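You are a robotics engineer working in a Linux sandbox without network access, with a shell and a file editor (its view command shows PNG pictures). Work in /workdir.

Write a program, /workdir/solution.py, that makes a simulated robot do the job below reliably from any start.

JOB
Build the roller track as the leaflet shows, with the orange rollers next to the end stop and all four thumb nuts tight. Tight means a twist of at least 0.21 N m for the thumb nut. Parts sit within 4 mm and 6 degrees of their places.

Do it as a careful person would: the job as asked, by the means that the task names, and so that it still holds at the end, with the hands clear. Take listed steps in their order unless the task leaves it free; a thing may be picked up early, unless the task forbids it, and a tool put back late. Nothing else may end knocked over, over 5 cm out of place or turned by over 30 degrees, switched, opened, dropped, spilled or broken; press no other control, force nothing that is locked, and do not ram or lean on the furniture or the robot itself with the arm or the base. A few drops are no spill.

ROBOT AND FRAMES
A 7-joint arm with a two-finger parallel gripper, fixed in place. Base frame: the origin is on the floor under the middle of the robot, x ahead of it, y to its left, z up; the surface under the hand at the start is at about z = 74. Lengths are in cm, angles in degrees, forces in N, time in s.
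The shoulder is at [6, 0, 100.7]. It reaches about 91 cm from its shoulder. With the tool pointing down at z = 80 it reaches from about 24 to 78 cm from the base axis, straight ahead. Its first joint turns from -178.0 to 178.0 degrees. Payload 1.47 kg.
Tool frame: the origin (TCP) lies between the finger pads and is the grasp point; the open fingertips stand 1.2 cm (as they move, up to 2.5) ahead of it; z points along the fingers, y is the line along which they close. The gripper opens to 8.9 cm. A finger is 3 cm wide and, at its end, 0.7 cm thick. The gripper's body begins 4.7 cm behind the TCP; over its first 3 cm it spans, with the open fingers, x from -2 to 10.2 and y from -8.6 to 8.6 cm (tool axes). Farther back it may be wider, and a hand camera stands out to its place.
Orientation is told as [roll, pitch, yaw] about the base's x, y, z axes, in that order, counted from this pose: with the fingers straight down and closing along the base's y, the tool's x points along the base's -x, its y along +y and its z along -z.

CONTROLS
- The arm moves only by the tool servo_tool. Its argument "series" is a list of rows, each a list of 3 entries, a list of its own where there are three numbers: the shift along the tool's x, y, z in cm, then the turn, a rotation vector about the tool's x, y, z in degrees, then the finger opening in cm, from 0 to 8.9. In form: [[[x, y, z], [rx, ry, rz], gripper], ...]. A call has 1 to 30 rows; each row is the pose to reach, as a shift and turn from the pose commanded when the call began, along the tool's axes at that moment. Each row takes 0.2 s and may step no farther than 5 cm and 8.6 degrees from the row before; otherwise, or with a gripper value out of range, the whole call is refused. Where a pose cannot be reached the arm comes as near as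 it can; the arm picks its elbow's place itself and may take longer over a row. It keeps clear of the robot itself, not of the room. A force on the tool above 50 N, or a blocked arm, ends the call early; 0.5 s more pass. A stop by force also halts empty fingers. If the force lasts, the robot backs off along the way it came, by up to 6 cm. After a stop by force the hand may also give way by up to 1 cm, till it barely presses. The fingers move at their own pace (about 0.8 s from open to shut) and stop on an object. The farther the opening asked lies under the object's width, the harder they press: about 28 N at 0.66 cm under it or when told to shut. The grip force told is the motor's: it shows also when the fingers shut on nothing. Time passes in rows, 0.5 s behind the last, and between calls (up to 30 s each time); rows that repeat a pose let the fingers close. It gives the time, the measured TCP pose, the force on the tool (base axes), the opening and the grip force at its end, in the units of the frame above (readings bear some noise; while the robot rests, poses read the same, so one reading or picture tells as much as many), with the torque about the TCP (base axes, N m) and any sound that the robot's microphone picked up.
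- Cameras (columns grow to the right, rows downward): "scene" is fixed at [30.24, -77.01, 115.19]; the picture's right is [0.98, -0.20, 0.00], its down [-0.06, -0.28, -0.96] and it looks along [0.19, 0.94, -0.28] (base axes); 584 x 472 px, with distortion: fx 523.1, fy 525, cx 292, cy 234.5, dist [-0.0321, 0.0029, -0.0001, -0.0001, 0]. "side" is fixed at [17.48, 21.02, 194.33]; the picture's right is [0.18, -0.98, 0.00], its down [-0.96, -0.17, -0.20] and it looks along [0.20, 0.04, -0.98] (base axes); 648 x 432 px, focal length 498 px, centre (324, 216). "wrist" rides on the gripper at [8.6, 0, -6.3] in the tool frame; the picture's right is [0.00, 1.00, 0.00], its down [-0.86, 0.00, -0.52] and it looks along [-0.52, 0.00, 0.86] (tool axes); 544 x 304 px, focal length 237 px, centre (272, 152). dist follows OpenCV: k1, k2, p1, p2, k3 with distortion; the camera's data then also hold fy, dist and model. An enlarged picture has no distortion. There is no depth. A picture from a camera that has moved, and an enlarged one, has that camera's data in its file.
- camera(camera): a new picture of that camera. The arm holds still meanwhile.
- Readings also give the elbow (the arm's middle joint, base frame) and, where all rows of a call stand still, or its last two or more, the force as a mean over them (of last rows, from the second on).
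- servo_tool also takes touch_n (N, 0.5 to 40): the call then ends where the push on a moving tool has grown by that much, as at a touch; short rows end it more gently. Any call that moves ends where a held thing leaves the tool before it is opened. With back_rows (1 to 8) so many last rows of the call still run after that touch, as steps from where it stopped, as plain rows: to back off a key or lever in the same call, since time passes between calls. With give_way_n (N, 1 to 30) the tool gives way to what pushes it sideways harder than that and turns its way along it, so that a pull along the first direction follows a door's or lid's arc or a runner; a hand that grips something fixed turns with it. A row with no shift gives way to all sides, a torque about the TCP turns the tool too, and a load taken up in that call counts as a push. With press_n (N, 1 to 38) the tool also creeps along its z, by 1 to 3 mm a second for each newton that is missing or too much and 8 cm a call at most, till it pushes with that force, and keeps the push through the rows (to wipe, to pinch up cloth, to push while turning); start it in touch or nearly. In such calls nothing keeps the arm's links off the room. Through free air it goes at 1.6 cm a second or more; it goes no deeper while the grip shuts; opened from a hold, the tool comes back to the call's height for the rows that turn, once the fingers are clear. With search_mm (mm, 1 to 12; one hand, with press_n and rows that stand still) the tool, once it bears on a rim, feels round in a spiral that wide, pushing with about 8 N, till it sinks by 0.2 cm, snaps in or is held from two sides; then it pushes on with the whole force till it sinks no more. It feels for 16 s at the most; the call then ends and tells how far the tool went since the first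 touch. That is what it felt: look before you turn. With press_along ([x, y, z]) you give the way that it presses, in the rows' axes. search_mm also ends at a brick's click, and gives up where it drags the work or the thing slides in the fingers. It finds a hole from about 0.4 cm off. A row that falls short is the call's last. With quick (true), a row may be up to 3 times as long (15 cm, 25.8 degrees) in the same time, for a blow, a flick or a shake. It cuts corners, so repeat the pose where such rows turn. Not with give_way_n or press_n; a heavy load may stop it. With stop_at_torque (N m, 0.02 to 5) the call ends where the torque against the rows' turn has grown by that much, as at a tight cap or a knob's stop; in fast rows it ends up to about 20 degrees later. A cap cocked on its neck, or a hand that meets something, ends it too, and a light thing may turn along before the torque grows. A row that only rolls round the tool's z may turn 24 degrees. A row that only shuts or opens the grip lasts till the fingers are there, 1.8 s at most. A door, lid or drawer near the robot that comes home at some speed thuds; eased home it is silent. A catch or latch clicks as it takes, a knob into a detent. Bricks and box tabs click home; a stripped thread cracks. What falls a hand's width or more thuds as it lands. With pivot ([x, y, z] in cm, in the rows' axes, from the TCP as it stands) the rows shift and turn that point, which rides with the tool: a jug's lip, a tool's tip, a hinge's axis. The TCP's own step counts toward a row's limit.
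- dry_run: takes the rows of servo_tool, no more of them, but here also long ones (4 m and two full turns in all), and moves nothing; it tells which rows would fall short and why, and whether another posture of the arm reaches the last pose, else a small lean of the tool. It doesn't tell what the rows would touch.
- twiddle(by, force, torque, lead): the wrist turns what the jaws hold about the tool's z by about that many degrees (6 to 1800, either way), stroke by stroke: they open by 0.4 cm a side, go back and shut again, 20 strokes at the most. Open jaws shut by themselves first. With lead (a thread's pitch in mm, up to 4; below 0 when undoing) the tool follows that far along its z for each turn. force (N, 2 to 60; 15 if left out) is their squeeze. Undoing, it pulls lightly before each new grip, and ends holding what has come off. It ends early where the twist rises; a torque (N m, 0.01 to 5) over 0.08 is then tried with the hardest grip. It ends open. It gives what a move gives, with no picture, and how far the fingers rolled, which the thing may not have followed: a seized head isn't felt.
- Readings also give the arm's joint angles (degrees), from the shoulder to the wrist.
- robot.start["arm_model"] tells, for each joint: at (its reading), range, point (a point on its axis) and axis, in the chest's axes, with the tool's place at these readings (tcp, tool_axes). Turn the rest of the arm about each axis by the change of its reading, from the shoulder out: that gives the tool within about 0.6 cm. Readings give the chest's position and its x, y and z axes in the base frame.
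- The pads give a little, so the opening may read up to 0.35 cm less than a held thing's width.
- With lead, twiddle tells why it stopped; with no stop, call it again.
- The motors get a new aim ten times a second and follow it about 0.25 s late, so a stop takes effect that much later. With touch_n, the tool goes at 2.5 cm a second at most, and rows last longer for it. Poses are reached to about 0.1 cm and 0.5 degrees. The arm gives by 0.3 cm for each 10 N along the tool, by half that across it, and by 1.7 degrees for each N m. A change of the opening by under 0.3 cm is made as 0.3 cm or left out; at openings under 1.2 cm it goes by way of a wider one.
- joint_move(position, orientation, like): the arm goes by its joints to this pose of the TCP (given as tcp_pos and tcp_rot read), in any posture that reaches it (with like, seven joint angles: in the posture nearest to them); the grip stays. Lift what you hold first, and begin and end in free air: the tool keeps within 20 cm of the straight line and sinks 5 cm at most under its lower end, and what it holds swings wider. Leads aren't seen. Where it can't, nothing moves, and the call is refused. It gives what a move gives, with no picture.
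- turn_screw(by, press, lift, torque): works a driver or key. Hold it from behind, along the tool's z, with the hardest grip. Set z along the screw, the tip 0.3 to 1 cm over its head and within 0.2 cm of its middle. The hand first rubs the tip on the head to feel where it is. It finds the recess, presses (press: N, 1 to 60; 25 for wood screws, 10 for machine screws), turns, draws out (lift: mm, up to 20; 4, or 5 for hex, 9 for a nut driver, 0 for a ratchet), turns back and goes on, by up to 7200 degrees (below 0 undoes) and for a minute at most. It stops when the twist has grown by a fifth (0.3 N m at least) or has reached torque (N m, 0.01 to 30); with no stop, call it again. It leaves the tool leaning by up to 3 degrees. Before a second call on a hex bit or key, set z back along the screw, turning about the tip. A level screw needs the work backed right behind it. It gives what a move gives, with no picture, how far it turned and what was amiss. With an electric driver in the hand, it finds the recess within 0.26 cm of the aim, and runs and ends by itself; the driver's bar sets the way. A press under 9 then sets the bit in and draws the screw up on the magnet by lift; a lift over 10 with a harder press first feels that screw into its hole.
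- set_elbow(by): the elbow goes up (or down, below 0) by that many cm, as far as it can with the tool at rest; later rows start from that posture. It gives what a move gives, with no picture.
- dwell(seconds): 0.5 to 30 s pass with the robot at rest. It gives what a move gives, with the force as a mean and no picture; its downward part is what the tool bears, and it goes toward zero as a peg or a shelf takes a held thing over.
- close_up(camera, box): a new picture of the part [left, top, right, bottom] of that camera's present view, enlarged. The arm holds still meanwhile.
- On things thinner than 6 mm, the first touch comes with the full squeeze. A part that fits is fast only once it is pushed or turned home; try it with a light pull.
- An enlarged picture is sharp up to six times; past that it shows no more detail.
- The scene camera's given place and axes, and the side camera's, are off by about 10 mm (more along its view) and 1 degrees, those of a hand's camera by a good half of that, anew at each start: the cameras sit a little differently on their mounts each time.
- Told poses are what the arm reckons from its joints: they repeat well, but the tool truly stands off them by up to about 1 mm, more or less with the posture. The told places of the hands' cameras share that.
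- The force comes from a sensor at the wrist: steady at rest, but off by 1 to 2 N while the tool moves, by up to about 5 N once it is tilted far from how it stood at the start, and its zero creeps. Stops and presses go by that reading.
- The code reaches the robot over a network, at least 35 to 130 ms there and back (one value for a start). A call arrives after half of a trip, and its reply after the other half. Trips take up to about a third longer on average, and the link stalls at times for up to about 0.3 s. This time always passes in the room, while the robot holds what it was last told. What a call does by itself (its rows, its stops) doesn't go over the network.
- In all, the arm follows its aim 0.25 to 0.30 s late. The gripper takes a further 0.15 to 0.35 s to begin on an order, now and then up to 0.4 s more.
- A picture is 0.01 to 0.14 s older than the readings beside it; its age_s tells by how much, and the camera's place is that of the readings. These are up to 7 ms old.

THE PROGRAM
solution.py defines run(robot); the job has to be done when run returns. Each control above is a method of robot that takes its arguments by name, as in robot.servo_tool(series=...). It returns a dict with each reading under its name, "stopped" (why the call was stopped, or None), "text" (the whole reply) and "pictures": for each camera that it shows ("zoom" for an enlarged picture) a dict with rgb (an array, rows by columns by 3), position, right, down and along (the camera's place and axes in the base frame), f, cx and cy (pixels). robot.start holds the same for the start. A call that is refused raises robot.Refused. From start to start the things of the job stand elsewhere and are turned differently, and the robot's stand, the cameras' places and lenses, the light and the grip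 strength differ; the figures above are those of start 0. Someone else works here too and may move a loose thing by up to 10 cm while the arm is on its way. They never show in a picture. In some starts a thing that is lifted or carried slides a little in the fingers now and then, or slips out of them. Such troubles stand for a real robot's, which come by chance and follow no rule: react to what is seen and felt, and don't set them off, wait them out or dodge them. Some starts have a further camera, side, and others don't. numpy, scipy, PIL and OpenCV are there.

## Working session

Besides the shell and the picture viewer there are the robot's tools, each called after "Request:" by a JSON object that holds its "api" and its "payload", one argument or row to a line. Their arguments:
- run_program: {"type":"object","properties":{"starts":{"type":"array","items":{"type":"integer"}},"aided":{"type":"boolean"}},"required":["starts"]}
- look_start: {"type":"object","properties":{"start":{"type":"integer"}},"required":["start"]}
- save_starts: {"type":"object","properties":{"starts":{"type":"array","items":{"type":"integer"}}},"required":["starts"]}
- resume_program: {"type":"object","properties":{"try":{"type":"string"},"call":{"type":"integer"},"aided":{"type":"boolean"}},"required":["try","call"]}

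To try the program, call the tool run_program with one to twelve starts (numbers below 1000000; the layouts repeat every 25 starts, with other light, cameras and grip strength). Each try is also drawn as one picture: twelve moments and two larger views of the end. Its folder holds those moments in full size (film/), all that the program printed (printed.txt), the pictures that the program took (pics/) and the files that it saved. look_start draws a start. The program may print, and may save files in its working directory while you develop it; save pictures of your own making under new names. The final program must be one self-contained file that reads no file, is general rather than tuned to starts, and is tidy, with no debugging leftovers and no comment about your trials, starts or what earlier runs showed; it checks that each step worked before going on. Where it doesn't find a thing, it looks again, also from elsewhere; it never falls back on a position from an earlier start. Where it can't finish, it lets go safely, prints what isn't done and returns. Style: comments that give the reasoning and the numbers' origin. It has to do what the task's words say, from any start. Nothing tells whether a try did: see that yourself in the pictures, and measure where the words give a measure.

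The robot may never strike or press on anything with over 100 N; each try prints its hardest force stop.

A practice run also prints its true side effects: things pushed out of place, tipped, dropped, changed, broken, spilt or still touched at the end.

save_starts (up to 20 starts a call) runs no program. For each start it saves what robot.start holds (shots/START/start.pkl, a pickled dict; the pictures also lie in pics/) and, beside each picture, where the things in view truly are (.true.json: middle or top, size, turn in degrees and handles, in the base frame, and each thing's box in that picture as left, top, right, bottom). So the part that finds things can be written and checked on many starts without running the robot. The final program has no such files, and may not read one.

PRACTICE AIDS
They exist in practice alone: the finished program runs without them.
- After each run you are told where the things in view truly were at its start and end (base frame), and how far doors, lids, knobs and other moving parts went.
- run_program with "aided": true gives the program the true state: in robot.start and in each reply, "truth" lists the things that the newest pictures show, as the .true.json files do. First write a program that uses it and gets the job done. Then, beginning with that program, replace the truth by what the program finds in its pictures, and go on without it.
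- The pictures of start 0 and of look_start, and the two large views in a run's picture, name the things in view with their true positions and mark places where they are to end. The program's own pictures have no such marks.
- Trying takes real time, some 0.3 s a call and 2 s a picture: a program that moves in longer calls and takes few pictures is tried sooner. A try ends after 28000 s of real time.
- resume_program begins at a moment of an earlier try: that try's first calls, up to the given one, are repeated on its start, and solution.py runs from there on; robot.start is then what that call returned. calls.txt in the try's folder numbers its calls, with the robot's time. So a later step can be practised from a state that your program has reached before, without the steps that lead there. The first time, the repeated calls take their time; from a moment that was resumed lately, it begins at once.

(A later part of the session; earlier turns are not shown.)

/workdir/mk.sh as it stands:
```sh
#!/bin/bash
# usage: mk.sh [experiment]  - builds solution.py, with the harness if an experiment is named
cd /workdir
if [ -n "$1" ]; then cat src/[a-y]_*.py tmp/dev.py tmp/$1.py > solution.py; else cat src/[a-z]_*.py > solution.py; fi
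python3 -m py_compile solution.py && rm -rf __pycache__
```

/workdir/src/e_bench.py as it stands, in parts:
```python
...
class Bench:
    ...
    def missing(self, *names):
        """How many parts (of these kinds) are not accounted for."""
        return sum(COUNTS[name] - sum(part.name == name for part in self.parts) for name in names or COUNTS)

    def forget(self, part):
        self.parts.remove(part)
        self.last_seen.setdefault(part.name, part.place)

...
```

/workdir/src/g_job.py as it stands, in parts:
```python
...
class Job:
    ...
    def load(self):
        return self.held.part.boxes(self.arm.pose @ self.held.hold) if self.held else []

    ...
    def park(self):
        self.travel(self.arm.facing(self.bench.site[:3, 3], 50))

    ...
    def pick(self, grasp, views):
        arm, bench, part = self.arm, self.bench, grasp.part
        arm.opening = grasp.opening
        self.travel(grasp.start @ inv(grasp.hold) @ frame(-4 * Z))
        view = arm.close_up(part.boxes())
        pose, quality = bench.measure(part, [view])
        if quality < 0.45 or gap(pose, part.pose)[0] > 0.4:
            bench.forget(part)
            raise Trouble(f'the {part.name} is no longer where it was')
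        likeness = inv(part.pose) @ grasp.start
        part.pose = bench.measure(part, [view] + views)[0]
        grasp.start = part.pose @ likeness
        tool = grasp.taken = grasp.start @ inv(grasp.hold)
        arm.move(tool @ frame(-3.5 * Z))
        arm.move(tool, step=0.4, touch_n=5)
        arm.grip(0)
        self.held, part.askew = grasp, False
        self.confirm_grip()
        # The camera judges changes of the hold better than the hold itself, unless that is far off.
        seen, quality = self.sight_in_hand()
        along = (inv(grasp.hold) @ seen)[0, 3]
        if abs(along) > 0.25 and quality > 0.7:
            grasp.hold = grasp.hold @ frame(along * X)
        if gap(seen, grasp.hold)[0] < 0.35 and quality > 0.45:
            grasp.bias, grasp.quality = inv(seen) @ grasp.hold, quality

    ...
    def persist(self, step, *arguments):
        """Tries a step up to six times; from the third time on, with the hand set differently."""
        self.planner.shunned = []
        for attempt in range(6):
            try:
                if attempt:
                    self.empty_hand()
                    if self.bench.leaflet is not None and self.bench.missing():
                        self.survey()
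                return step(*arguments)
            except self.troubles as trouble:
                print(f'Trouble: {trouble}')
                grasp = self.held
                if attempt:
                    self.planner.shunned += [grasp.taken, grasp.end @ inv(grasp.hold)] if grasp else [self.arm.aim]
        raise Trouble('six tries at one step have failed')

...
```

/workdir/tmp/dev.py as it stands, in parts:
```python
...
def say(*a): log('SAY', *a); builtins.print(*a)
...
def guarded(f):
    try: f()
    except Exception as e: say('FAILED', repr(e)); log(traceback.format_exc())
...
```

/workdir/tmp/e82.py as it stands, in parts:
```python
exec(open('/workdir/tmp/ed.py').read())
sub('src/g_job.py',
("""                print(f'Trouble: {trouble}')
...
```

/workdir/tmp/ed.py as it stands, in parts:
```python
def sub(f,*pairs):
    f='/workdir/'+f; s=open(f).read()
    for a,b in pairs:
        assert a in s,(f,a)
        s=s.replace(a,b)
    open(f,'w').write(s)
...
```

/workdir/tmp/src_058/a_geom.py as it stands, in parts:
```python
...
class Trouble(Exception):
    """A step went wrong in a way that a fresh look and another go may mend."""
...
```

Request:
{"api": "run_program", "payload": {
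  "starts": [225,226,227,228,229,230,231,232,233,234,235,236],
  "aided": true
}}

```text
start 225: the program ran to its end; ended at 984 s after 525 calls; force stops 0; side effects: none; picture: runs/061_start225/film.png
truly, at the start (base frame, cm): slotted side rail middle [22.8, 70.9, 75.8], turned 40.0 degrees; guide bar middle [25.1, 54.0, 74.8], turned 46.0 degrees; slotted side rail middle [26.9, 48.7, 75.8], turned 47.0 degrees; guide bar middle [22.5, 60.8, 74.8], turned 44.0 degrees; steel roller middle [69.9, -10.3, 76.2], turned 0.0 degrees; steel roller middle [74.0, -0.3, 76.2], turned 0.0 degrees; steel roller middle [76.1, 4.6, 76.2], turned 0.0 degrees; steel roller middle [80.2, 14.6, 76.2], turned 0.0 degrees; brake roller middle [71.9, -5.3, 76.2], turned 0.0 degrees; brake roller middle [78.1, 9.6, 76.2], turned 0.0 degrees; spacer sleeve middle [20.8, 28.8, 75.5], turned -58.0 degrees; spacer sleeve middle [37.2, 15.3, 75.5], turned -129.0 degrees; spacer sleeve middle [34.8, 25.6, 75.5], turned 39.0 degrees; spacer sleeve middle [54.3, 6.1, 75.5], turned -62.0 degrees; end stop middle [47.7, 7.7, 77.1], turned -44.0 degrees; thumb nut middle [20.0, 34.0, 74.8], turned 136.0 degrees
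truly, at the end (base frame, cm): slotted side rail middle [45.2, 25.5, 76.6], turned -45.0 degrees; guide bar middle [57.3, 37.5, 82.2], turned -45.0 degrees; slotted side rail middle [57.3, 37.6, 76.6], turned -45.0 degrees; guide bar middle [45.2, 25.5, 82.2], turned -45.0 degrees; steel roller middle [43.2, 39.8, 77.5], turned -45.0 degrees; steel roller middle [46.4, 36.5, 77.5], turned -45.0 degrees; steel roller middle [49.7, 33.3, 77.5], turned -45.0 degrees; steel roller middle [53.0, 30.1, 77.5], turned -45.0 degrees; brake roller middle [56.1, 26.8, 77.5], turned -45.0 degrees; brake roller middle [59.4, 23.4, 77.5], turned -45.0 degrees; spacer sleeve middle [46.6, 48.1, 79.9], turned -69.0 degrees; spacer sleeve middle [67.9, 26.9, 79.9], turned -97.0 degrees; spacer sleeve middle [34.7, 36.1, 79.9], turned 37.0 degrees; spacer sleeve middle [55.8, 14.9, 79.9], turned -37.0 degrees; end stop middle [61.9, 20.9, 77.9], turned -45.0 degrees; thumb nut middle [67.9, 26.9, 84.5], turned 23.0 degrees
[525] The track is built; its nuts bear 0.30, 0.30, 0.30, 0.30 N m.

start 226: the program ran to its end; ended at 979 s after 495 calls; force stops 0; side effects: none; picture: runs/061_start226/film.png
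truly, at the start (base frame, cm): slotted side rail middle [62.5, 18.5, 75.8], turned 0.0 degrees; guide bar middle [60.8, 31.6, 74.8], turned 0.0 degrees; slotted side rail middle [59.9, 23.7, 75.8], turned 6.0 degrees; guide bar middle [60.3, 36.6, 74.8], turned 1.0 degrees; steel roller middle [54.6, -42.2, 76.2], turned 0.0 degrees; steel roller middle [65.4, -42.1, 76.2], turned 0.0 degrees; steel roller middle [70.8, -42.0, 76.2], turned 0.0 degrees; steel roller middle [81.6, -41.9, 76.2], turned 0.0 degrees; brake roller middle [60.0, -42.1, 76.2], turned 0.0 degrees; brake roller middle [76.2, -42.0, 76.2], turned 0.0 degrees; spacer sleeve middle [51.7, -5.8, 75.5], turned -60.0 degrees; spacer sleeve middle [54.1, 10.8, 75.5], turned 81.0 degrees; spacer sleeve middle [48.5, -16.9, 75.5], turned -112.0 degrees; spacer sleeve middle [52.0, -27.8, 75.5], turned -49.0 degrees; end stop middle [49.8, -11.7, 77.1], turned -97.0 degrees; thumb nut middle [46.5, 11.3, 74.8], turned -57.0 degrees
truly, at the end (base frame, cm): slotted side rail middle [59.9, -4.0, 76.6], turned -90.0 degrees; guide bar middle [76.9, -4.0, 82.2], turned -90.0 degrees; slotted side rail middle [77.0, -4.0, 76.6], turned -90.0 degrees; guide bar middle [60.0, -4.0, 82.2], turned -90.0 degrees; steel roller middle [68.5, 7.5, 77.5], turned -90.0 degrees; steel roller middle [68.5, 2.9, 77.5], turned -90.0 degrees; steel roller middle [68.4, -1.7, 77.5], turned -90.0 degrees; steel roller middle [68.6, -6.3, 77.5], turned -90.0 degrees; brake roller middle [68.5, -10.9, 77.5], turned -90.0 degrees; brake roller middle [68.5, -15.5, 77.5], turned -90.0 degrees; spacer sleeve middle [77.0, -19.0, 79.9], turned -124.0 degrees; spacer sleeve middle [60.0, 11.0, 79.9], turned 82.0 degrees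; spacer sleeve middle [77.0, 11.0, 79.9], turned -67.0 degrees; spacer sleeve middle [60.0, -19.0, 79.9], turned -35.0 degrees; end stop middle [68.5, -19.0, 77.9], turned -90.0 degrees; thumb nut middle [77.0, -19.0, 84.5], turned -101.0 degrees
[495] The track is built; its nuts bear 0.30, 0.30, 0.30, 0.30 N m.

start 227: the program ran to its end; ended at 896 s after 486 calls; force stops 0; side effects: none; picture: runs/061_start227/film.png
truly, at the start (base frame, cm): slotted side rail middle [63.1, 14.5, 75.8], turned 179.0 degrees; guide bar middle [62.5, 25.2, 74.8], turned 0.0 degrees; slotted side rail middle [63.3, 19.2, 75.8], turned 0.0 degrees; guide bar middle [58.5, 38.4, 74.8], turned 146.0 degrees; steel roller middle [49.4, -44.7, 76.2], turned 0.0 degrees; steel roller middle [60.2, -45.5, 76.2], turned 0.0 degrees; steel roller middle [65.6, -45.8, 76.2], turned 0.0 degrees; steel roller middle [76.4, -46.5, 76.2], turned 0.0 degrees; brake roller middle [54.8, -45.1, 76.2], turned 0.0 degrees; brake roller middle [71.0, -46.2, 76.2], turned 0.0 degrees; spacer sleeve middle [50.9, 7.5, 75.5], turned -76.0 degrees; spacer sleeve middle [42.7, -10.1, 75.5], turned 160.0 degrees; spacer sleeve middle [51.3, -26.2, 75.5], turned 17.0 degrees; spacer sleeve middle [54.9, -8.9, 75.5], turned 0.0 degrees; end stop middle [50.0, -31.8, 77.1], turned -91.0 degrees; thumb nut middle [53.4, -1.2, 74.8], turned -147.0 degrees
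truly, at the end (base frame, cm): slotted side rail middle [77.0, -9.0, 76.6], turned 90.0 degrees; guide bar middle [77.0, -9.0, 82.2], turned -90.0 degrees; slotted side rail middle [60.0, -9.1, 76.6], turned -90.0 degrees; guide bar middle [60.0, -9.0, 82.2], turned 90.0 degrees; steel roller middle [68.5, 2.5, 77.5], turned -90.0 degrees; steel roller middle [68.5, -2.1, 77.5], turned -90.0 degrees; steel roller middle [68.4, -6.8, 77.5], turned -89.0 degrees; steel roller middle [68.4, -11.3, 77.5], turned -90.0 degrees; brake roller middle [68.6, -15.9, 77.5], turned -90.0 degrees; brake roller middle [68.5, -20.6, 77.5], turned -90.0 degrees; spacer sleeve middle [77.0, -24.0, 79.9], turned -152.0 degrees; spacer sleeve middle [77.0, 6.0, 79.9], turned -125.0 degrees; spacer sleeve middle [60.0, -24.0, 79.9], turned 32.0 degrees; spacer sleeve middle [59.9, 6.0, 79.9], turned 23.0 degrees; end stop middle [68.5, -24.1, 77.9], turned -90.0 degrees; thumb nut middle [60.0, 6.0, 84.5], turned -180.0 degrees
[486] The track is built; its nuts bear 0.30, 0.30, 0.30, 0.30 N m.

start 228: the program ran to its end; ended at 1047 s after 552 calls; force stops 0; side effects: none; picture: runs/061_start228/film.png
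truly, at the start (base frame, cm): slotted side rail middle [71.2, 29.6, 75.8], turned -1.0 degrees; guide bar middle [64.0, 40.4, 74.8], turned 0.0 degrees; slotted side rail middle [75.9, 34.7, 75.8], turned -179.0 degrees; guide bar middle [68.5, 51.9, 74.8], turned 28.0 degrees; steel roller middle [56.9, -33.2, 76.2], turned 0.0 degrees; steel roller middle [67.6, -31.7, 76.2], turned 0.0 degrees; steel roller middle [73.0, -31.0, 76.2], turned 0.0 degrees; steel roller middle [83.7, -29.5, 76.2], turned 0.0 degrees; brake roller middle [62.3, -32.4, 76.2], turned 0.0 degrees; brake roller middle [78.4, -30.2, 76.2], turned 0.0 degrees; spacer sleeve middle [48.1, -3.0, 75.5], turned -176.0 degrees; spacer sleeve middle [61.7, -15.6, 75.5], turned 156.0 degrees; spacer sleeve middle [59.9, 23.7, 75.5], turned 38.0 degrees; spacer sleeve middle [68.4, -14.5, 75.5], turned -103.0 degrees; end stop middle [55.3, -11.1, 77.1], turned 11.0 degrees; thumb nut middle [51.8, 23.1, 74.8], turned 15.0 degrees
truly, at the end (base frame, cm): slotted side rail middle [82.1, 6.0, 76.6], turned 90.0 degrees; guide bar middle [82.0, 5.9, 82.2], turned 90.0 degrees; slotted side rail middle [65.0, 6.0, 76.6], turned -90.0 degrees; guide bar middle [65.1, 5.9, 82.2], turned 90.0 degrees; steel roller middle [73.5, 17.5, 77.5], turned -90.0 degrees; steel roller middle [73.4, 12.9, 77.5], turned -90.0 degrees; steel roller middle [73.5, 8.3, 77.5], turned -90.0 degrees; steel roller middle [73.4, 3.7, 77.5], turned -90.0 degrees; brake roller middle [73.5, -1.0, 77.5], turned -90.0 degrees; brake roller middle [73.4, -5.5, 77.5], turned -90.0 degrees; spacer sleeve middle [82.0, 21.0, 79.9], turned -146.0 degrees; spacer sleeve middle [82.0, -9.0, 79.9], turned 172.0 degrees;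 spacer sleeve middle [65.0, 21.0, 79.9], turned 37.0 degrees; spacer sleeve middle [65.0, -9.1, 79.9], turned -40.0 degrees; end stop middle [73.4, -9.1, 77.9], turned 90.0 degrees; thumb nut middle [65.0, 21.0, 84.5], turned 70.0 degrees
[67] Trouble: the rail is no longer where it was
FALLEN none cpu103 [(array([-22.66,  -8.79,   0.98]), -1.0, 0)]
[552] The track is built; its nuts bear 0.30, 0.30, 0.30, 0.30 N m.

start 229: the program ran to its end; ended at 931 s after 473 calls; force stops 0; side effects: none; picture: runs/061_start229/film.png
truly, at the start (base frame, cm): slotted side rail middle [60.7, 8.6, 75.8], turned 6.0 degrees; guide bar middle [62.6, 19.9, 74.8], turned 1.0 degrees; slotted side rail middle [70.5, 15.5, 75.8], turned 0.0 degrees; guide bar middle [63.8, 26.2, 74.8], turned -7.0 degrees; steel roller middle [49.4, -53.4, 76.2], turned 0.0 degrees; steel roller middle [60.0, -51.9, 76.2], turned 0.0 degrees; steel roller middle [65.4, -51.1, 76.2], turned 0.0 degrees; steel roller middle [76.1, -49.6, 76.2], turned 0.0 degrees; brake roller middle [54.7, -52.7, 76.2], turned 0.0 degrees; brake roller middle [70.7, -50.4, 76.2], turned 0.0 degrees; spacer sleeve middle [48.3, -10.6, 75.5], turned 86.0 degrees; spacer sleeve middle [42.4, -2.8, 75.5], turned 151.0 degrees; spacer sleeve middle [54.7, -3.2, 75.5], turned -63.0 degrees; spacer sleeve middle [53.0, -33.5, 75.5], turned 9.0 degrees; end stop middle [49.9, -27.1, 77.1], turned 75.0 degrees; thumb nut middle [47.9, 1.1, 74.8], turned 143.0 degrees
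truly, at the end (base frame, cm): slotted side rail middle [77.0, -14.0, 76.6], turned 90.0 degrees; guide bar middle [77.0, -14.1, 82.2], turned 90.0 degrees; slotted side rail middle [60.0, -14.1, 76.6], turned -90.0 degrees; guide bar middle [60.1, -14.1, 82.2], turned -90.0 degrees; steel roller middle [68.5, -2.5, 77.5], turned -90.0 degrees; steel roller middle [68.5, -7.1, 77.5], turned -90.0 degrees; steel roller middle [68.5, -11.7, 77.5], turned 90.0 degrees; steel roller middle [68.5, -16.3, 77.5], turned -90.0 degrees; brake roller middle [68.4, -20.9, 77.5], turned -90.0 degrees; brake roller middle [68.4, -25.6, 77.5], turned -90.0 degrees; spacer sleeve middle [77.0, -29.1, 79.9], turned 25.0 degrees; spacer sleeve middle [77.0, 1.0, 79.9], turned -149.0 degrees; spacer sleeve middle [60.1, 1.0, 79.9], turned -64.0 degrees; spacer sleeve middle [60.0, -29.0, 79.9], turned 24.0 degrees; end stop middle [68.5, -29.1, 77.9], turned 90.0 degrees; thumb nut middle [77.0, 1.0, 84.5], turned 68.0 degrees
[473] The track is built; its nuts bear 0.30, 0.30, 0.30, 0.30 N m.

start 230: the program ran to its end; ended at 901 s after 498 calls; force stops 0; side effects: none; picture: runs/061_start230/film.png
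truly, at the start (base frame, cm): slotted side rail middle [63.1, 14.7, 75.8], turned 178.0 degrees; guide bar middle [62.5, 40.1, 74.8], turned 172.0 degrees; slotted side rail middle [55.8, 20.2, 75.8], turned 1.0 degrees; guide bar middle [72.6, 29.0, 74.8], turned 0.0 degrees; steel roller middle [51.3, -37.6, 76.2], turned 0.0 degrees; steel roller middle [62.0, -39.0, 76.2], turned 0.0 degrees; steel roller middle [67.4, -39.7, 76.2], turned 0.0 degrees; steel roller middle [78.1, -41.2, 76.2], turned 0.0 degrees; brake roller middle [56.7, -38.3, 76.2], turned 0.0 degrees; brake roller middle [72.7, -40.5, 76.2], turned 0.0 degrees; spacer sleeve middle [51.4, 32.5, 75.5], turned 109.0 degrees; spacer sleeve middle [48.9, 8.5, 75.5], turned -21.0 degrees; spacer sleeve middle [42.7, -38.5, 75.5], turned 176.0 degrees; spacer sleeve middle [40.6, -19.0, 75.5], turned 94.0 degrees; end stop middle [45.5, -23.5, 77.1], turned 0.0 degrees; thumb nut middle [42.2, 9.6, 74.8], turned -162.0 degrees
truly, at the end (base frame, cm): slotted side rail middle [55.0, -9.0, 76.6], turned 90.0 degrees; guide bar middle [72.1, -9.0, 82.2], turned 90.0 degrees; slotted side rail middle [72.0, -9.1, 76.6], turned -90.0 degrees; guide bar middle [55.0, -9.1, 82.2], turned -90.0 degrees; steel roller middle [63.6, 2.5, 77.5], turned -90.0 degrees; steel roller middle [63.4, -2.1, 77.5], turned -90.0 degrees; steel roller middle [63.6, -6.7, 77.5], turned -90.0 degrees; steel roller middle [63.6, -11.4, 77.5], turned -90.0 degrees; brake roller middle [63.5, -16.0, 77.5], turned -90.0 degrees; brake roller middle [63.5, -20.6, 77.5], turned -90.0 degrees; spacer sleeve middle [55.0, -24.0, 79.9], turned 64.0 degrees; spacer sleeve middle [72.0, -24.0, 79.9], turned -50.0 degrees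; spacer sleeve middle [55.0, 6.0, 79.9], turned -139.0 degrees; spacer sleeve middle [72.0, 5.9, 79.9], turned 124.0 degrees; end stop middle [63.5, -24.1, 77.9], turned 90.0 degrees; thumb nut middle [72.0, 6.0, 84.5], turned -87.0 degrees
[498] The track is built; its nuts bear 0.30, 0.30, 0.30, 0.30 N m.

start 231: the program ran to its end; ended at 972 s after 526 calls; force stops 0; side effects: none; picture: runs/061_start231/film.png
truly, at the start (base frame, cm): slotted side rail middle [59.5, 25.6, 75.8], turned -4.0 degrees; guide bar middle [63.2, 36.2, 74.8], turned 3.0 degrees; slotted side rail middle [69.6, 48.4, 75.8], turned -172.0 degrees; guide bar middle [63.9, 41.8, 74.8], turned 1.0 degrees; steel roller middle [54.5, -41.6, 76.2], turned 0.0 degrees; steel roller middle [64.3, -37.0, 76.2], turned 0.0 degrees; steel roller middle [69.2, -34.7, 76.2], turned 0.0 degrees; steel roller middle [79.0, -30.2, 76.2], turned 0.0 degrees; brake roller middle [59.4, -39.3, 76.2], turned 0.0 degrees; brake roller middle [74.1, -32.5, 76.2], turned 0.0 degrees; spacer sleeve middle [45.4, -7.0, 75.5], turned 116.0 degrees; spacer sleeve middle [59.8, 30.8, 75.5], turned 27.0 degrees; spacer sleeve middle [55.0, 19.2, 75.5], turned -170.0 degrees; spacer sleeve middle [53.0, 0.0, 75.5], turned -4.0 degrees; end stop middle [52.2, -15.0, 77.1], turned -22.0 degrees; thumb nut middle [50.6, 17.1, 74.8], turned -97.0 degrees
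truly, at the end (base frame, cm): slotted side rail middle [77.0, 0.9, 76.6], turned 90.0 degrees; guide bar middle [77.1, 1.0, 82.2], turned 90.0 degrees; slotted side rail middle [60.0, 0.9, 76.6], turned -90.0 degrees; guide bar middle [60.1, 1.0, 82.2], turned 90.0 degrees; steel roller middle [68.6, 12.4, 77.5], turned -90.0 degrees; steel roller middle [68.6, 7.9, 77.5], turned -90.0 degrees; steel roller middle [68.6, 3.3, 77.5], turned -90.0 degrees; steel roller middle [68.6, -1.3, 77.5], turned -90.0 degrees; brake roller middle [68.5, -5.9, 77.5], turned -90.0 degrees; brake roller middle [68.6, -10.6, 77.5], turned -90.0 degrees; spacer sleeve middle [77.1, 15.9, 79.9], turned 100.0 degrees; spacer sleeve middle [60.0, -14.1, 79.9], turned -19.0 degrees; spacer sleeve middle [60.0, 16.0, 79.9], turned -172.0 degrees; spacer sleeve middle [77.0, -14.0, 79.9], turned -20.0 degrees; end stop middle [68.6, -14.1, 77.9], turned -90.0 degrees; thumb nut middle [60.0, -14.0, 84.5], turned 143.0 degrees
[347] Trouble: the bar is no longer where it was
FALLEN bar [-29.56  -9.67   0.09] [  3.55  -3.4  -92.75] TRUE[ 0.    0.08 -0.05] yaw-3.0 tilt0 cpu33
[526] The track is built; its nuts bear 0.30, 0.30, 0.30, 0.30 N m.

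start 232: the program ran to its end; ended at 940 s after 493 calls; force stops 0; side effects: none; picture: runs/061_start232/film.png
truly, at the start (base frame, cm): slotted side rail middle [18.0, 66.9, 75.8], turned 48.0 degrees; guide bar middle [25.6, 51.6, 74.8], turned 38.0 degrees; slotted side rail middle [27.2, 43.2, 75.8], turned 47.0 degrees; guide bar middle [25.7, 62.9, 74.8], turned 45.0 degrees; steel roller middle [67.8, -11.0, 76.2], turned 0.0 degrees; steel roller middle [72.7, -1.4, 76.2], turned 0.0 degrees; steel roller middle [75.2, 3.4, 76.2], turned 0.0 degrees; steel roller middle [80.2, 13.0, 76.2], turned 0.0 degrees; brake roller middle [70.3, -6.2, 76.2], turned 0.0 degrees; brake roller middle [77.7, 8.2, 76.2], turned 0.0 degrees; spacer sleeve middle [45.5, 14.6, 75.5], turned -28.0 degrees; spacer sleeve middle [29.5, 28.9, 75.5], turned -52.0 degrees; spacer sleeve middle [40.4, 21.6, 75.5], turned -167.0 degrees; spacer sleeve middle [64.0, 14.5, 75.5], turned -33.0 degrees; end stop middle [50.8, 5.0, 77.1], turned 63.0 degrees; thumb nut middle [28.7, 35.1, 74.8], turned -144.0 degrees
truly, at the end (base frame, cm): slotted side rail middle [45.3, 25.4, 76.6], turned -45.0 degrees; guide bar middle [57.2, 37.6, 82.2], turned -45.0 degrees; slotted side rail middle [57.3, 37.4, 76.6], turned -45.0 degrees; guide bar middle [45.3, 25.4, 82.2], turned -45.0 degrees; steel roller middle [43.2, 39.5, 77.5], turned -45.0 degrees; steel roller middle [46.4, 36.3, 77.5], turned -45.0 degrees; steel roller middle [49.7, 33.0, 77.5], turned -45.0 degrees; steel roller middle [52.9, 29.8, 77.5], turned -45.0 degrees; brake roller middle [56.1, 26.5, 77.5], turned -45.0 degrees; brake roller middle [59.4, 23.3, 77.5], turned -45.0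 degrees; spacer sleeve middle [34.6, 36.0, 79.9], turned -21.0 degrees; spacer sleeve middle [46.6, 48.1, 79.9], turned -36.0 degrees; spacer sleeve middle [67.9, 26.9, 79.9], turned -170.0 degrees; spacer sleeve middle [55.9, 14.9, 79.9], turned 7.0 degrees; end stop middle [61.8, 20.8, 77.9], turned 135.0 degrees; thumb nut middle [55.9, 14.9, 84.5], turned -38.0 degrees
[493] The track is built; its nuts bear 0.30, 0.30, 0.30, 0.30 N m.

start 233: the program ran to its end; ended at 939 s after 519 calls; force stops 0; side effects: none; picture: runs/061_start233/film.png
truly, at the start (base frame, cm): slotted side rail middle [58.9, 24.7, 75.8], turned 178.0 degrees; guide bar middle [64.2, 35.4, 74.8], turned 1.0 degrees; slotted side rail middle [68.5, 29.6, 75.8], turned 2.0 degrees; guide bar middle [57.9, 40.7, 74.8], turned 1.0 degrees; steel roller middle [53.2, -33.7, 76.2], turned 180.0 degrees; steel roller middle [63.8, -35.7, 76.2], turned 180.0 degrees; steel roller middle [69.1, -36.7, 76.2], turned 180.0 degrees; steel roller middle [79.7, -38.7, 76.2], turned 180.0 degrees; brake roller middle [58.5, -34.7, 76.2], turned 180.0 degrees; brake roller middle [74.4, -37.7, 76.2], turned 180.0 degrees; spacer sleeve middle [47.3, 46.3, 75.5], turned 41.0 degrees; spacer sleeve middle [49.6, -2.7, 75.5], turned 48.0 degrees; spacer sleeve middle [45.2, -11.2, 75.5], turned 55.0 degrees; spacer sleeve middle [55.3, -20.1, 75.5], turned -76.0 degrees; end stop middle [41.1, -26.4, 77.1], turned 147.0 degrees; thumb nut middle [39.8, 19.1, 74.8], turned -79.0 degrees
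truly, at the end (base frame, cm): slotted side rail middle [72.1, 1.0, 76.6], turned -90.0 degrees; guide bar middle [55.1, 0.9, 82.2], turned 90.0 degrees; slotted side rail middle [55.1, 0.9, 76.6], turned 90.0 degrees; guide bar middle [72.1, 1.0, 82.2], turned 90.0 degrees; steel roller middle [63.6, 12.5, 77.5], turned -90.0 degrees; steel roller middle [63.6, 7.9, 77.5], turned -90.0 degrees; steel roller middle [63.7, 3.2, 77.5], turned -90.0 degrees; steel roller middle [63.5, -1.3, 77.5], turned -90.0 degrees; brake roller middle [63.5, -6.0, 77.5], turned -90.0 degrees; brake roller middle [63.6, -10.5, 77.5], turned -90.0 degrees; spacer sleeve middle [55.0, -14.0, 79.9], turned -19.0 degrees; spacer sleeve middle [72.0, -14.1, 79.9], turned 33.0 degrees; spacer sleeve middle [72.0, 16.0, 79.9], turned 70.0 degrees; spacer sleeve middle [55.0, 15.9, 79.9], turned -5.0 degrees; end stop middle [63.6, -14.0, 77.9], turned -90.0 degrees; thumb nut middle [55.0, 16.0, 84.5], turned -21.0 degrees
[519] The track is built; its nuts bear 0.30, 0.30, 0.30, 0.30 N m.

start 234: the program ran to its end; ended at 1001 s after 545 calls; force stops 0; side effects: none; picture: runs/061_start234/film.png
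truly, at the start (base frame, cm): slotted side rail middle [60.7, 12.1, 75.8], turned 1.0 degrees; guide bar middle [65.2, 43.5, 74.8], turned 13.0 degrees; slotted side rail middle [62.7, 19.6, 75.8], turned 0.0 degrees; guide bar middle [54.8, 32.6, 74.8], turned -179.0 degrees; steel roller middle [47.3, -43.0, 76.2], turned 0.0 degrees; steel roller middle [58.0, -42.5, 76.2], turned 0.0 degrees; steel roller middle [63.4, -42.2, 76.2], turned 0.0 degrees; steel roller middle [74.2, -41.7, 76.2], turned 0.0 degrees; brake roller middle [52.6, -42.8, 76.2], turned 0.0 degrees; brake roller middle [68.8, -41.9, 76.2], turned 0.0 degrees; spacer sleeve middle [46.1, -10.7, 75.5], turned -143.0 degrees; spacer sleeve middle [74.1, 26.4, 75.5], turned -170.0 degrees; spacer sleeve middle [58.1, -29.8, 75.5], turned 133.0 degrees; spacer sleeve middle [40.7, -6.0, 75.5], turned -50.0 degrees; end stop middle [43.8, -21.1, 77.1], turned -174.0 degrees; thumb nut middle [40.7, 13.2, 74.8], turned 167.0 degrees
truly, at the end (base frame, cm): slotted side rail middle [72.1, -9.0, 76.6], turned -90.0 degrees; guide bar middle [55.0, -9.0, 82.2], turned -90.0 degrees; slotted side rail middle [55.0, -9.1, 76.6], turned -90.0 degrees; guide bar middle [72.0, -9.0, 82.2], turned 90.0 degrees; steel roller middle [63.6, 2.5, 77.5], turned -90.0 degrees; steel roller middle [63.6, -2.1, 77.5], turned -90.0 degrees; steel roller middle [63.5, -6.7, 77.5], turned -90.0 degrees; steel roller middle [63.6, -11.3, 77.5], turned -90.0 degrees; brake roller middle [63.6, -15.9, 77.5], turned -90.0 degrees; brake roller middle [63.6, -20.5, 77.5], turned -90.0 degrees; spacer sleeve middle [72.0, -24.1, 79.9], turned -142.0 degrees; spacer sleeve middle [55.0, -24.1, 79.9], turned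 175.0 degrees; spacer sleeve middle [55.0, 6.0, 79.9], turned -159.0 degrees; spacer sleeve middle [72.0, 6.0, 79.9], turned -23.0 degrees; end stop middle [63.5, -24.1, 77.9], turned -90.0 degrees; thumb nut middle [72.0, -24.0, 84.5], turned 65.0 degrees
[370] Trouble: the bar is no longer where it was
FALLEN none cpu31 [(array([-36.51, -11.13,  -0.03]), 178.0, 0)]
[545] The track is built; its nuts bear 0.30, 0.30, 0.30, 0.30 N m.

start 235: the program ran to its end; ended at 964 s after 529 calls; force stops 0; side effects: none; picture: runs/061_start235/film.png
truly, at the start (base frame, cm): slotted side rail middle [56.7, 26.7, 75.8], turned 1.0 degrees; guide bar middle [52.5, 40.2, 74.8], turned 0.0 degrees; slotted side rail middle [56.9, 34.0, 75.8], turned -7.0 degrees; guide bar middle [49.1, 54.6, 74.8], turned 39.0 degrees; steel roller middle [37.0, -30.4, 76.2], turned 0.0 degrees; steel roller middle [47.8, -29.2, 76.2], turned 0.0 degrees; steel roller middle [53.1, -28.6, 76.2], turned 0.0 degrees; steel roller middle [63.9, -27.4, 76.2], turned 0.0 degrees; brake roller middle [42.4, -29.8, 76.2], turned 0.0 degrees; brake roller middle [58.5, -28.0, 76.2], turned 0.0 degrees; spacer sleeve middle [40.6, 9.5, 75.5], turned -91.0 degrees; spacer sleeve middle [34.6, 7.1, 75.5], turned -53.0 degrees; spacer sleeve middle [52.8, -15.5, 75.5], turned 125.0 degrees; spacer sleeve middle [40.5, 4.3, 75.5], turned 139.0 degrees; end stop middle [42.4, -10.2, 77.1], turned -154.0 degrees; thumb nut middle [35.7, 27.6, 74.8], turned 156.0 degrees
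truly, at the end (base frame, cm): slotted side rail middle [67.0, 6.0, 76.6], turned 90.0 degrees; guide bar middle [67.0, 6.0, 82.2], turned 90.0 degrees; slotted side rail middle [49.9, 6.0, 76.6], turned 90.0 degrees; guide bar middle [50.0, 6.0, 82.2], turned 90.0 degrees; steel roller middle [58.5, 17.5, 77.5], turned -90.0 degrees; steel roller middle [58.4, 12.9, 77.5], turned -90.0 degrees; steel roller middle [58.4, 8.3, 77.5], turned -90.0 degrees; steel roller middle [58.4, 3.7, 77.5], turned -90.0 degrees; brake roller middle [58.4, -0.9, 77.5], turned -90.0 degrees; brake roller middle [58.4, -5.4, 77.5], turned -90.0 degrees; spacer sleeve middle [49.9, 21.0, 79.9], turned -78.0 degrees; spacer sleeve middle [67.0, 21.0, 79.9], turned -53.0 degrees; spacer sleeve middle [50.0, -9.0, 79.9], turned 171.0 degrees; spacer sleeve middle [67.0, -9.0, 79.9], turned 124.0 degrees; end stop middle [58.6, -9.0, 77.9], turned -90.0 degrees; thumb nut middle [50.0, -9.0, 84.5], turned 21.0 degrees
[372] ['heard: thud']
[372] Trouble: stopped in row 7: the held thing left the tool; the commanded pose is now the measured one
FALLEN none cpu19 [(array([-44.66,  -6.05,  -0.01]), 40.0, 180)]
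[529] The track is built; its nuts bear 0.30, 0.30, 0.30, 0.30 N m.

start 236: the program ran to its end; ended at 1020 s after 550 calls; force stops 0; side effects: none; picture: runs/061_start236/film.png
truly, at the start (base frame, cm): slotted side rail middle [55.1, 8.0, 75.8], turned -3.0 degrees; guide bar middle [51.8, 20.1, 74.8], turned 0.0 degrees; slotted side rail middle [59.5, 14.6, 75.8], turned 6.0 degrees; guide bar middle [61.8, 29.7, 74.8], turned 173.0 degrees; steel roller middle [45.3, -45.3, 76.2], turned 0.0 degrees; steel roller middle [55.6, -48.7, 76.2], turned 0.0 degrees; steel roller middle [60.7, -50.3, 76.2], turned 0.0 degrees; steel roller middle [71.0, -53.7, 76.2], turned 0.0 degrees; brake roller middle [50.4, -47.0, 76.2], turned 0.0 degrees; brake roller middle [65.8, -52.0, 76.2], turned 0.0 degrees; spacer sleeve middle [36.4, -19.9, 75.5], turned 122.0 degrees; spacer sleeve middle [37.6, -14.7, 75.5], turned -85.0 degrees; spacer sleeve middle [60.3, -34.7, 75.5], turned 44.0 degrees; spacer sleeve middle [33.7, -38.1, 75.5], turned 56.0 degrees; end stop middle [37.3, -31.9, 77.1], turned -86.0 degrees; thumb nut middle [42.8, -2.2, 74.8], turned 21.0 degrees
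truly, at the end (base frame, cm): slotted side rail middle [67.0, -14.0, 76.6], turned -90.0 degrees; guide bar middle [67.0, -14.0, 82.2], turned -90.0 degrees; slotted side rail middle [50.1, -14.0, 76.6], turned -90.0 degrees; guide bar middle [50.0, -14.0, 82.2], turned 90.0 degrees; steel roller middle [58.7, -2.5, 77.5], turned -90.0 degrees; steel roller middle [58.6, -7.1, 77.5], turned -90.0 degrees; steel roller middle [58.6, -11.7, 77.5], turned -90.0 degrees; steel roller middle [58.6, -16.3, 77.5], turned -90.0 degrees; brake roller middle [58.5, -21.0, 77.5], turned -90.0 degrees; brake roller middle [58.6, -25.5, 77.5], turned -90.0 degrees; spacer sleeve middle [67.0, -29.0, 79.9], turned 139.0 degrees; spacer sleeve middle [67.1, 1.0, 79.9], turned -56.0 degrees; spacer sleeve middle [50.0, -29.0, 79.9], turned 90.0 degrees; spacer sleeve middle [50.0, 1.0, 79.9], turned 114.0 degrees; end stop middle [58.6, -29.1, 77.9], turned -90.0 degrees; thumb nut middle [67.0, 1.0, 84.5], turned 52.0 degrees
[469] Trouble: the nut is no longer where it was
[550] The track is built; its nuts bear 0.30, 0.30, 0.30, 0.30 N m.
```

```bash
cd /workdir; cat > tmp/e83.py <<'EOF'
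exec(open('/workdir/tmp/ed.py').read())
sub('src/g_job.py',
("""            bench.forget(part)
            raise Trouble(f'the {part.name} is no longer""", """            raise Trouble(f'the {part.name} is no longer"""),
('''        """Tries a step up to six times; from the third time on, with the hand set differently."""''',
 '''        """Tries a step up to six times.  From the third time on, the whole bench is looked over
        afresh and the hand is set differently."""'''),
("if self.bench.leaflet is not None and self.bench.missing():", "if self.bench.leaflet is not None and (self.bench.missing() or attempt > 1):"))
EOF
python3 tmp/e83.py; python3 tmp/sum.py 061 | cut -c1-170; cat > tmp/x8.py <<'EOF'
def run(robot):
    job = load(robot, '/workdir/runs/058_start201/state_162.pkl')
    def go():
        job.persist(job.complete, job.bench.seats[8]); say('IN')
    guarded(go); job.park()
EOF
./mk.sh x8
```

```text
061_start225 track 19 low 0 wide 0 moved 0 maxnoise [0.13 0.13 0.16] search 9 tight 0 elbow 19 joint 2
     INSPECT sleeve [-0.03  0.   -0.01] [-0.19  2.8  -0.  ] q0.76 TRUE[-0.1  -0.07  0.11] yaw-69.0 tilt2
     INSPECT bar [ 0.    0.01 -0.45] [-0.    0.   -0.06] q0.92 TRUE[-0.12  0.11 -0.31] yaw-45.0 tilt0
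     INSPECT nut [-0.04  0.    0.2 ] [ 0.08 15.33 -0.01] q0.92 
     INSPECT nut [ 0.05 -0.    0.03] [0.01 3.06 0.01] q0.99 
061_start226 track 19 low 0 wide 0 moved 0 maxnoise [0.12 0.13 0.14] search 2 tight 0 elbow 16 joint 2
     INSPECT end stop [-0.09 -0.03 -0.3 ] [-0.3   0.02 -0.01] q0.93 TRUE[-0.02 -0.03 -0.06] yaw-97.0 tilt0
     INSPECT nut [-0.  0. -0.] [-0.  0.  0.] q0.00 
061_start227 track 19 low 0 wide 0 moved 0 maxnoise [0.1  0.1  0.11] search 0 tight 0 elbow 19 joint 1
     INSPECT nut [0. 0. 0.] [ 0. -0.  0.] q0.00 TRUE[ 0.06  0.04 -0.07] yaw-147.0 tilt1
     INSPECT nut [ 0.01  0.32 -0.04] [ 0.02  0.42 -0.  ] q0.05 
061_start228 track 19 low 0 wide 0 moved 0 maxnoise [0.13 0.14 0.14] search 1 tight 0 elbow 19 joint 2
     INSPECT end stop [ 0.05  0.01 -0.33] [0.02 0.86 0.11] q0.90 TRUE[ 0.06  0.14 -0.53] yaw90.0 tilt0
061_start229 track 19 low 0 wide 0 moved 0 maxnoise [0.14 0.15 0.17] search 0 tight 0 elbow 16 joint 1
     INSPECT end stop [-0.05  0.01 -0.27] [ 0.23 -0.32  0.17] q0.97 TRUE[ 0.07  0.13 -0.15] yaw75.0 tilt0
061_start230 track 19 low 0 wide 0 moved 0 maxnoise [0.1  0.12 0.14] search 2 tight 0 elbow 31 joint 1
     INSPECT steel roller [ 0.    0.03 -0.01] [-0.   -0.   -0.02] q0.42 TRUE[ 0.04 -0.07  0.05] yaw171.0 tilt90
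     INSPECT end stop [-0.08  0.02 -0.28] [-0.98 -0.11  0.06] q0.93 TRUE[-0.06  0.03 -0.04] yaw0.0 tilt1
061_start231 track 19 low 0 wide 0 moved 0 maxnoise [0.11 0.12 0.12] search 4 tight 0 elbow 17 joint 1
061_start232 track 19 low 0 wide 0 moved 0 maxnoise [0.11 0.11 0.13] search 4 tight 0 elbow 28 joint 1
     INSPECT nut [-0.06  0.   -0.11] [ 0.01  3.57 -0.01] q0.97 
061_start233 track 19 low 0 wide 0 moved 0 maxnoise [0.08 0.09 0.1 ] search 2 tight 0 elbow 13 joint 1
     INSPECT rail [-0.02 -0.    0.01] [ 0.02 -2.75 -0.03] q0.98 TRUE[ 0.04 -0.11 -0.  ] yaw90.0 tilt2
     INSPECT nut [-1.49 -0.01  1.06] [ 0.02 -2.98  0.  ] q0.17 
061_start234 track 19 low 0 wide 0 moved 0 maxnoise [0.1  0.11 0.13] search 2 tight 0 elbow 28 joint 1
     INSPECT rail [0.01 0.   0.02] [-0.04  2.64 -0.06] q1.00 TRUE[ 0.05  0.07 -0.08] yaw-90.0 tilt2
     INSPECT end stop [-0.07  0.05 -0.31] [-0.04 -0.01 -0.  ] q0.95 TRUE[ 0.08  0.01 -0.1 ] yaw-174.0 tilt0
061_start235 track 19 low 0 wide 0 moved 0 maxnoise [0.12 0.13 0.13] search 2 tight 0 elbow 22 joint 1
     INSPECT nut [ 0.04 -0.01  0.33] [ 0.01  1.63 -0.  ] q0.07 
061_start236 track 19 low 0 wide 0 moved 0 maxnoise [0.1  0.1  0.11] search 3 tight 0 elbow 25 joint 1
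     INSPECT rail [-0.02 -0.01 -0.  ] [-0.18 -2.72  0.03] q1.00 TRUE[ 0.    0.15 -0.01] yaw-90.0 tilt3
     INSPECT steel roller [-0.   -0.01 -0.3 ] [ 0.    0.   -0.09] q0.85 TRUE[ 0.03  0.09 -0.26] yaw5.0 tilt90
```

Request:
{"api": "resume_program", "payload": {
  "try": "058_start201",
  "call": 162,
  "aided": true
}}

```text
start 201: the program ran to its end; ended at 488 s after 76 calls; force stops 0; side effects: none; picture: runs/062_start201/film.png
truly, at the start (base frame, cm): slotted side rail middle [62.5, 18.5, 75.8], turned 0.0 degrees; guide bar middle [60.8, 31.6, 74.8], turned 0.0 degrees; slotted side rail middle [59.9, 23.7, 75.8], turned 6.0 degrees; guide bar middle [60.3, 36.6, 74.8], turned 1.0 degrees; steel roller middle [54.6, -42.2, 76.2], turned 0.0 degrees; steel roller middle [65.4, -42.1, 76.2], turned 0.0 degrees; steel roller middle [70.8, -42.0, 76.2], turned 0.0 degrees; steel roller middle [81.6, -41.9, 76.2], turned 0.0 degrees; brake roller middle [60.0, -42.1, 76.2], turned 0.0 degrees; brake roller middle [76.2, -42.0, 76.2], turned 0.0 degrees; spacer sleeve middle [51.7, -5.8, 75.5], turned -60.0 degrees; spacer sleeve middle [54.1, 10.8, 75.5], turned 81.0 degrees; spacer sleeve middle [48.5, -16.9, 75.5], turned -112.0 degrees; spacer sleeve middle [52.0, -27.8, 75.5], turned -49.0 degrees; end stop middle [49.8, -11.7, 77.1], turned -97.0 degrees; thumb nut middle [46.5, 11.3, 74.8], turned -57.0 degrees
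truly, at the end (base frame, cm): slotted side rail middle [62.5, 18.5, 75.8], turned 0.0 degrees; guide bar middle [60.8, 31.6, 74.8], turned 0.0 degrees; slotted side rail middle [59.9, 23.7, 75.8], turned 6.0 degrees; guide bar middle [60.3, 36.6, 74.8], turned 1.0 degrees; steel roller middle [54.6, -42.2, 76.2], turned 0.0 degrees; steel roller middle [65.4, -42.1, 76.2], turned 0.0 degrees; steel roller middle [70.8, -42.0, 76.2], turned 0.0 degrees; steel roller middle [81.6, -41.9, 76.2], turned 0.0 degrees; brake roller middle [60.0, -42.1, 76.2], turned 0.0 degrees; brake roller middle [76.2, -42.0, 76.2], turned 0.0 degrees; spacer sleeve middle [45.5, -30.0, 75.5], turned -167.0 degrees; spacer sleeve middle [54.1, 10.8, 75.5], turned 81.0 degrees; spacer sleeve middle [47.4, 3.0, 75.5], turned -64.0 degrees; spacer sleeve middle [52.0, -27.8, 75.5], turned -49.0 degrees; end stop middle [68.6, -19.0, 77.9], turned 90.0 degrees; thumb nut middle [46.5, 11.3, 74.8], turned -57.0 degrees
IN
```

```bash
cd /workdir; grep -n -B6 -A8 "INSPECT nut.*q0\.[01]" runs/061_start227/log.txt | grep -v close | cut -c1-170 | head -50
```

```text
428-PLAN nut at [ -7.84 -15.1    0.  ] p5 tip[ 0.1   0.   -0.39] r0/0 sw1/-36 o4.1 cpu1.0
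429-  #451 t840 servo 13  p[ -7.88 -15.53   6.08] F[-0.5, 0.4, 0.1] M[-0.05, -0.08, 0.0] w4.12 g0.0 J[11, 12, -12, 133, 5, 30, -5] 
430-MEASURE nut loose [-0.    0.01  0.  ] [0. 0. 0.] q1.00 TRUE[ 0.03 -0.01  0.01] yaw-147.0 tilt0
431-  #453 t842 servo 4  p[ -7.88 -15.51   5.57] F[-0.5, 0.4, 0.2] M[-0.06, -0.07, 0.0] w4.12 g0.0 J[11, 13, -12, 133, 5, 30, -5] 
432-  #454 t845 servo 12 {'touch_n': 5} p[ -7.85 -15.2    2.14] F[-0.5, 0.5, 0.2] M[-0.07, -0.07, -0.01] w4.12 g0.2 J[10, 18, -11, 132, 9, 25, -8] 
433-  #455 t847 servo 4  p[ -7.85 -15.2    2.15] F[-0.5, 0.6, 0.3] M[-0.07, -0.07, 0.0] w2.92 g27.5 J[10, 18, -11, 132, 9, 25, -8] 
434:INSPECT nut [0. 0. 0.] [ 0. -0.  0.] q0.00 TRUE[ 0.06  0.04 -0.07] yaw-147.0 tilt1
435-  #457 t851 servo 18  p[-15.05  -8.6   13.45] F[-0.4, 0.5, -0.1] M[-0.07, -0.07, 0.0] w2.92 g27.7 J[18, 16, -12, 112, 0, 48, 37] 
436-TRACK  [0.05 0.05 0.  ] [0.   0.   0.16] q0.73 max0.11 cpu0.1
437-INSPECT nut [-0.    0.02 -0.08] [ 0.09 -0.09  0.  ] q0.95 TRUE[ 0.05  0.   -0.08] yaw-177.0 tilt1
438-  #460 t853 servo 4  p[-15.05  -8.6   13.46] F[-0.4, 0.4, -0.2] M[-0.06, -0.07, -0.01] w2.92 g27.5 J[18, 16, -12, 112, 0, 48, 37] 
439-  #461 t855 servo 12 {'touch_n': 5} p[-15.06  -8.62  11.92] F[0.0, 0.4, 0.8] M[-0.12, -0.01, 0.02] w2.88 g27.9 J[18, 18, -12, 113, 1, 46, 37] stopped in row 11: the f
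440-INSPECT nut [ 0.05  0.   -0.01] [-0.05 -0.07 -0.  ] q0.95 TRUE[ 0.07  0.01 -0.05] yaw-180.0 tilt0
441-LOWER h0.74 [-0.03  0.01]
442-  #463 t857 servo 4  p[-15.06  -8.62  11.92] F[-0.5, 0.4, 0.1] M[-0.06, -0.07, -0.01] w3.48 g0.1 J[18, 18, -12, 113, 1, 46, 37] 
--
449-PLAN nut at [  9.07 -14.53   0.  ] p10 tip[ 0.19  0.   -0.25] r0/0 sw36/54 o4.1 cpu1.0
450-  #471 t873 servo 17  p[  9.33 -15.43   6.2 ] F[-0.5, 0.6, 0.2] M[-0.08, -0.07, -0.02] w4.08 g0.1 J[-4, 17, -19, 127, 23, 31, -56] 
451-MEASURE nut loose [0.03 0.02 0.  ] [0. 0. 0.] q1.00 
452-  #473 t874 servo 4  p[  9.29 -15.33   5.63] F[-0.6, 0.6, 0.2] M[-0.08, -0.08, -0.02] w4.08 g0.1 J[-4, 18, -18, 127, 24, 30, -56] 
453-  #474 t877 servo 12 {'touch_n': 5} p[  9.12 -14.82   2.24] F[-0.6, 0.5, 0.2] M[-0.07, -0.09, -0.01] w4.08 g0.2 J[-6, 23, -16, 126, 28, 26, -59] 
454-  #475 t879 servo 4  p[  9.16 -14.8    2.26] F[-0.3, 0.7, 0.7] M[-0.09, -0.08, -0.01] w2.88 g27.8 J[-6, 23, -16, 126, 28, 26, -59] 
455:INSPECT nut [ 0.01  0.32 -0.04] [ 0.02  0.42 -0.  ] q0.05 
456-  #477 t883 servo 16  p[15.08 -8.7  13.59] F[-0.8, 0.6, 0.2] M[-0.09, -0.12, -0.02] w2.88 g28.3 J[-8, 25, -21, 101, 22, 52, -70] 
457-TRACK  [0.06 0.02 0.  ] [ 0.    0.   -0.02] q0.72 max0.06 cpu0.2
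458-INSPECT nut [ 0.02  0.02 -0.08] [ 0.01 -0.34  0.  ] q0.89 
459-  #480 t885 servo 4  p[15.08 -8.69 13.58] F[-0.6, 0.6, -0.1] M[-0.09, -0.09, -0.02] w2.88 g28.2 J[-8, 25, -22, 101, 22, 52, -70] 
460-  #481 t888 servo 12 {'touch_n': 5} p[15.16 -8.71 12.04] F[-0.4, 0.4, 0.8] M[-0.08, -0.09, -0.04] w2.88 g28.0 J[-8, 26, -21, 102, 22, 50, -71] stopped in row 11: the 
461-INSPECT nut [-0.02  0.   -0.05] [0.07 0.13 0.  ] q0.93 
462-LOWER h0.75 [-0.01 -0.03]
463-  #483 t890 servo 4  p[15.14 -8.7  12.03] F[-0.4, 0.5, 0.3] M[-0.07, -0.06, -0.02] w3.48 g0.0 J[-9, 27, -21, 101, 23, 51, -71] 
```

```bash
cd /workdir; ./mk.sh; wc solution.py; awk 'length > 120 {print FILENAME": "FNR": "length}' solution.py; python3 -m pyflakes solution.py 2>&1 | head; grep -n "print\|open(\|pickle\|truth" solution.py; grep -n -i "trial\|start [0-9]\|tried\|earlier\|run show" solution.py; cp -r src tmp/src_063
```

```text
 1876 12187 96368 solution.py
python3.13: No module named pyflakes
1830:                print(f'Trouble: {trouble}')
1866:            print(f'Stopped: {trouble}')
1869:            print('Not done: ' + ', '.join(self.undone()))
1872:            print(f'The track is built; its nuts bear {twists} N m.')
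461:            trial = varied(first, axes, values @ free)
462:            return np.concatenate([m.misses(trial) for m in matches] + [0.03 * values])
478:        trial, mount = unpack(values)
479:        return np.concatenate([apply(told @ mount @ seen - trial, marks).ravel() for told, seen in sightings]
494:        trial = unpack(values)[0]
495:        return np.concatenate([m.misses(trial) for m in matches] + [0.03 * values[:6]])
```

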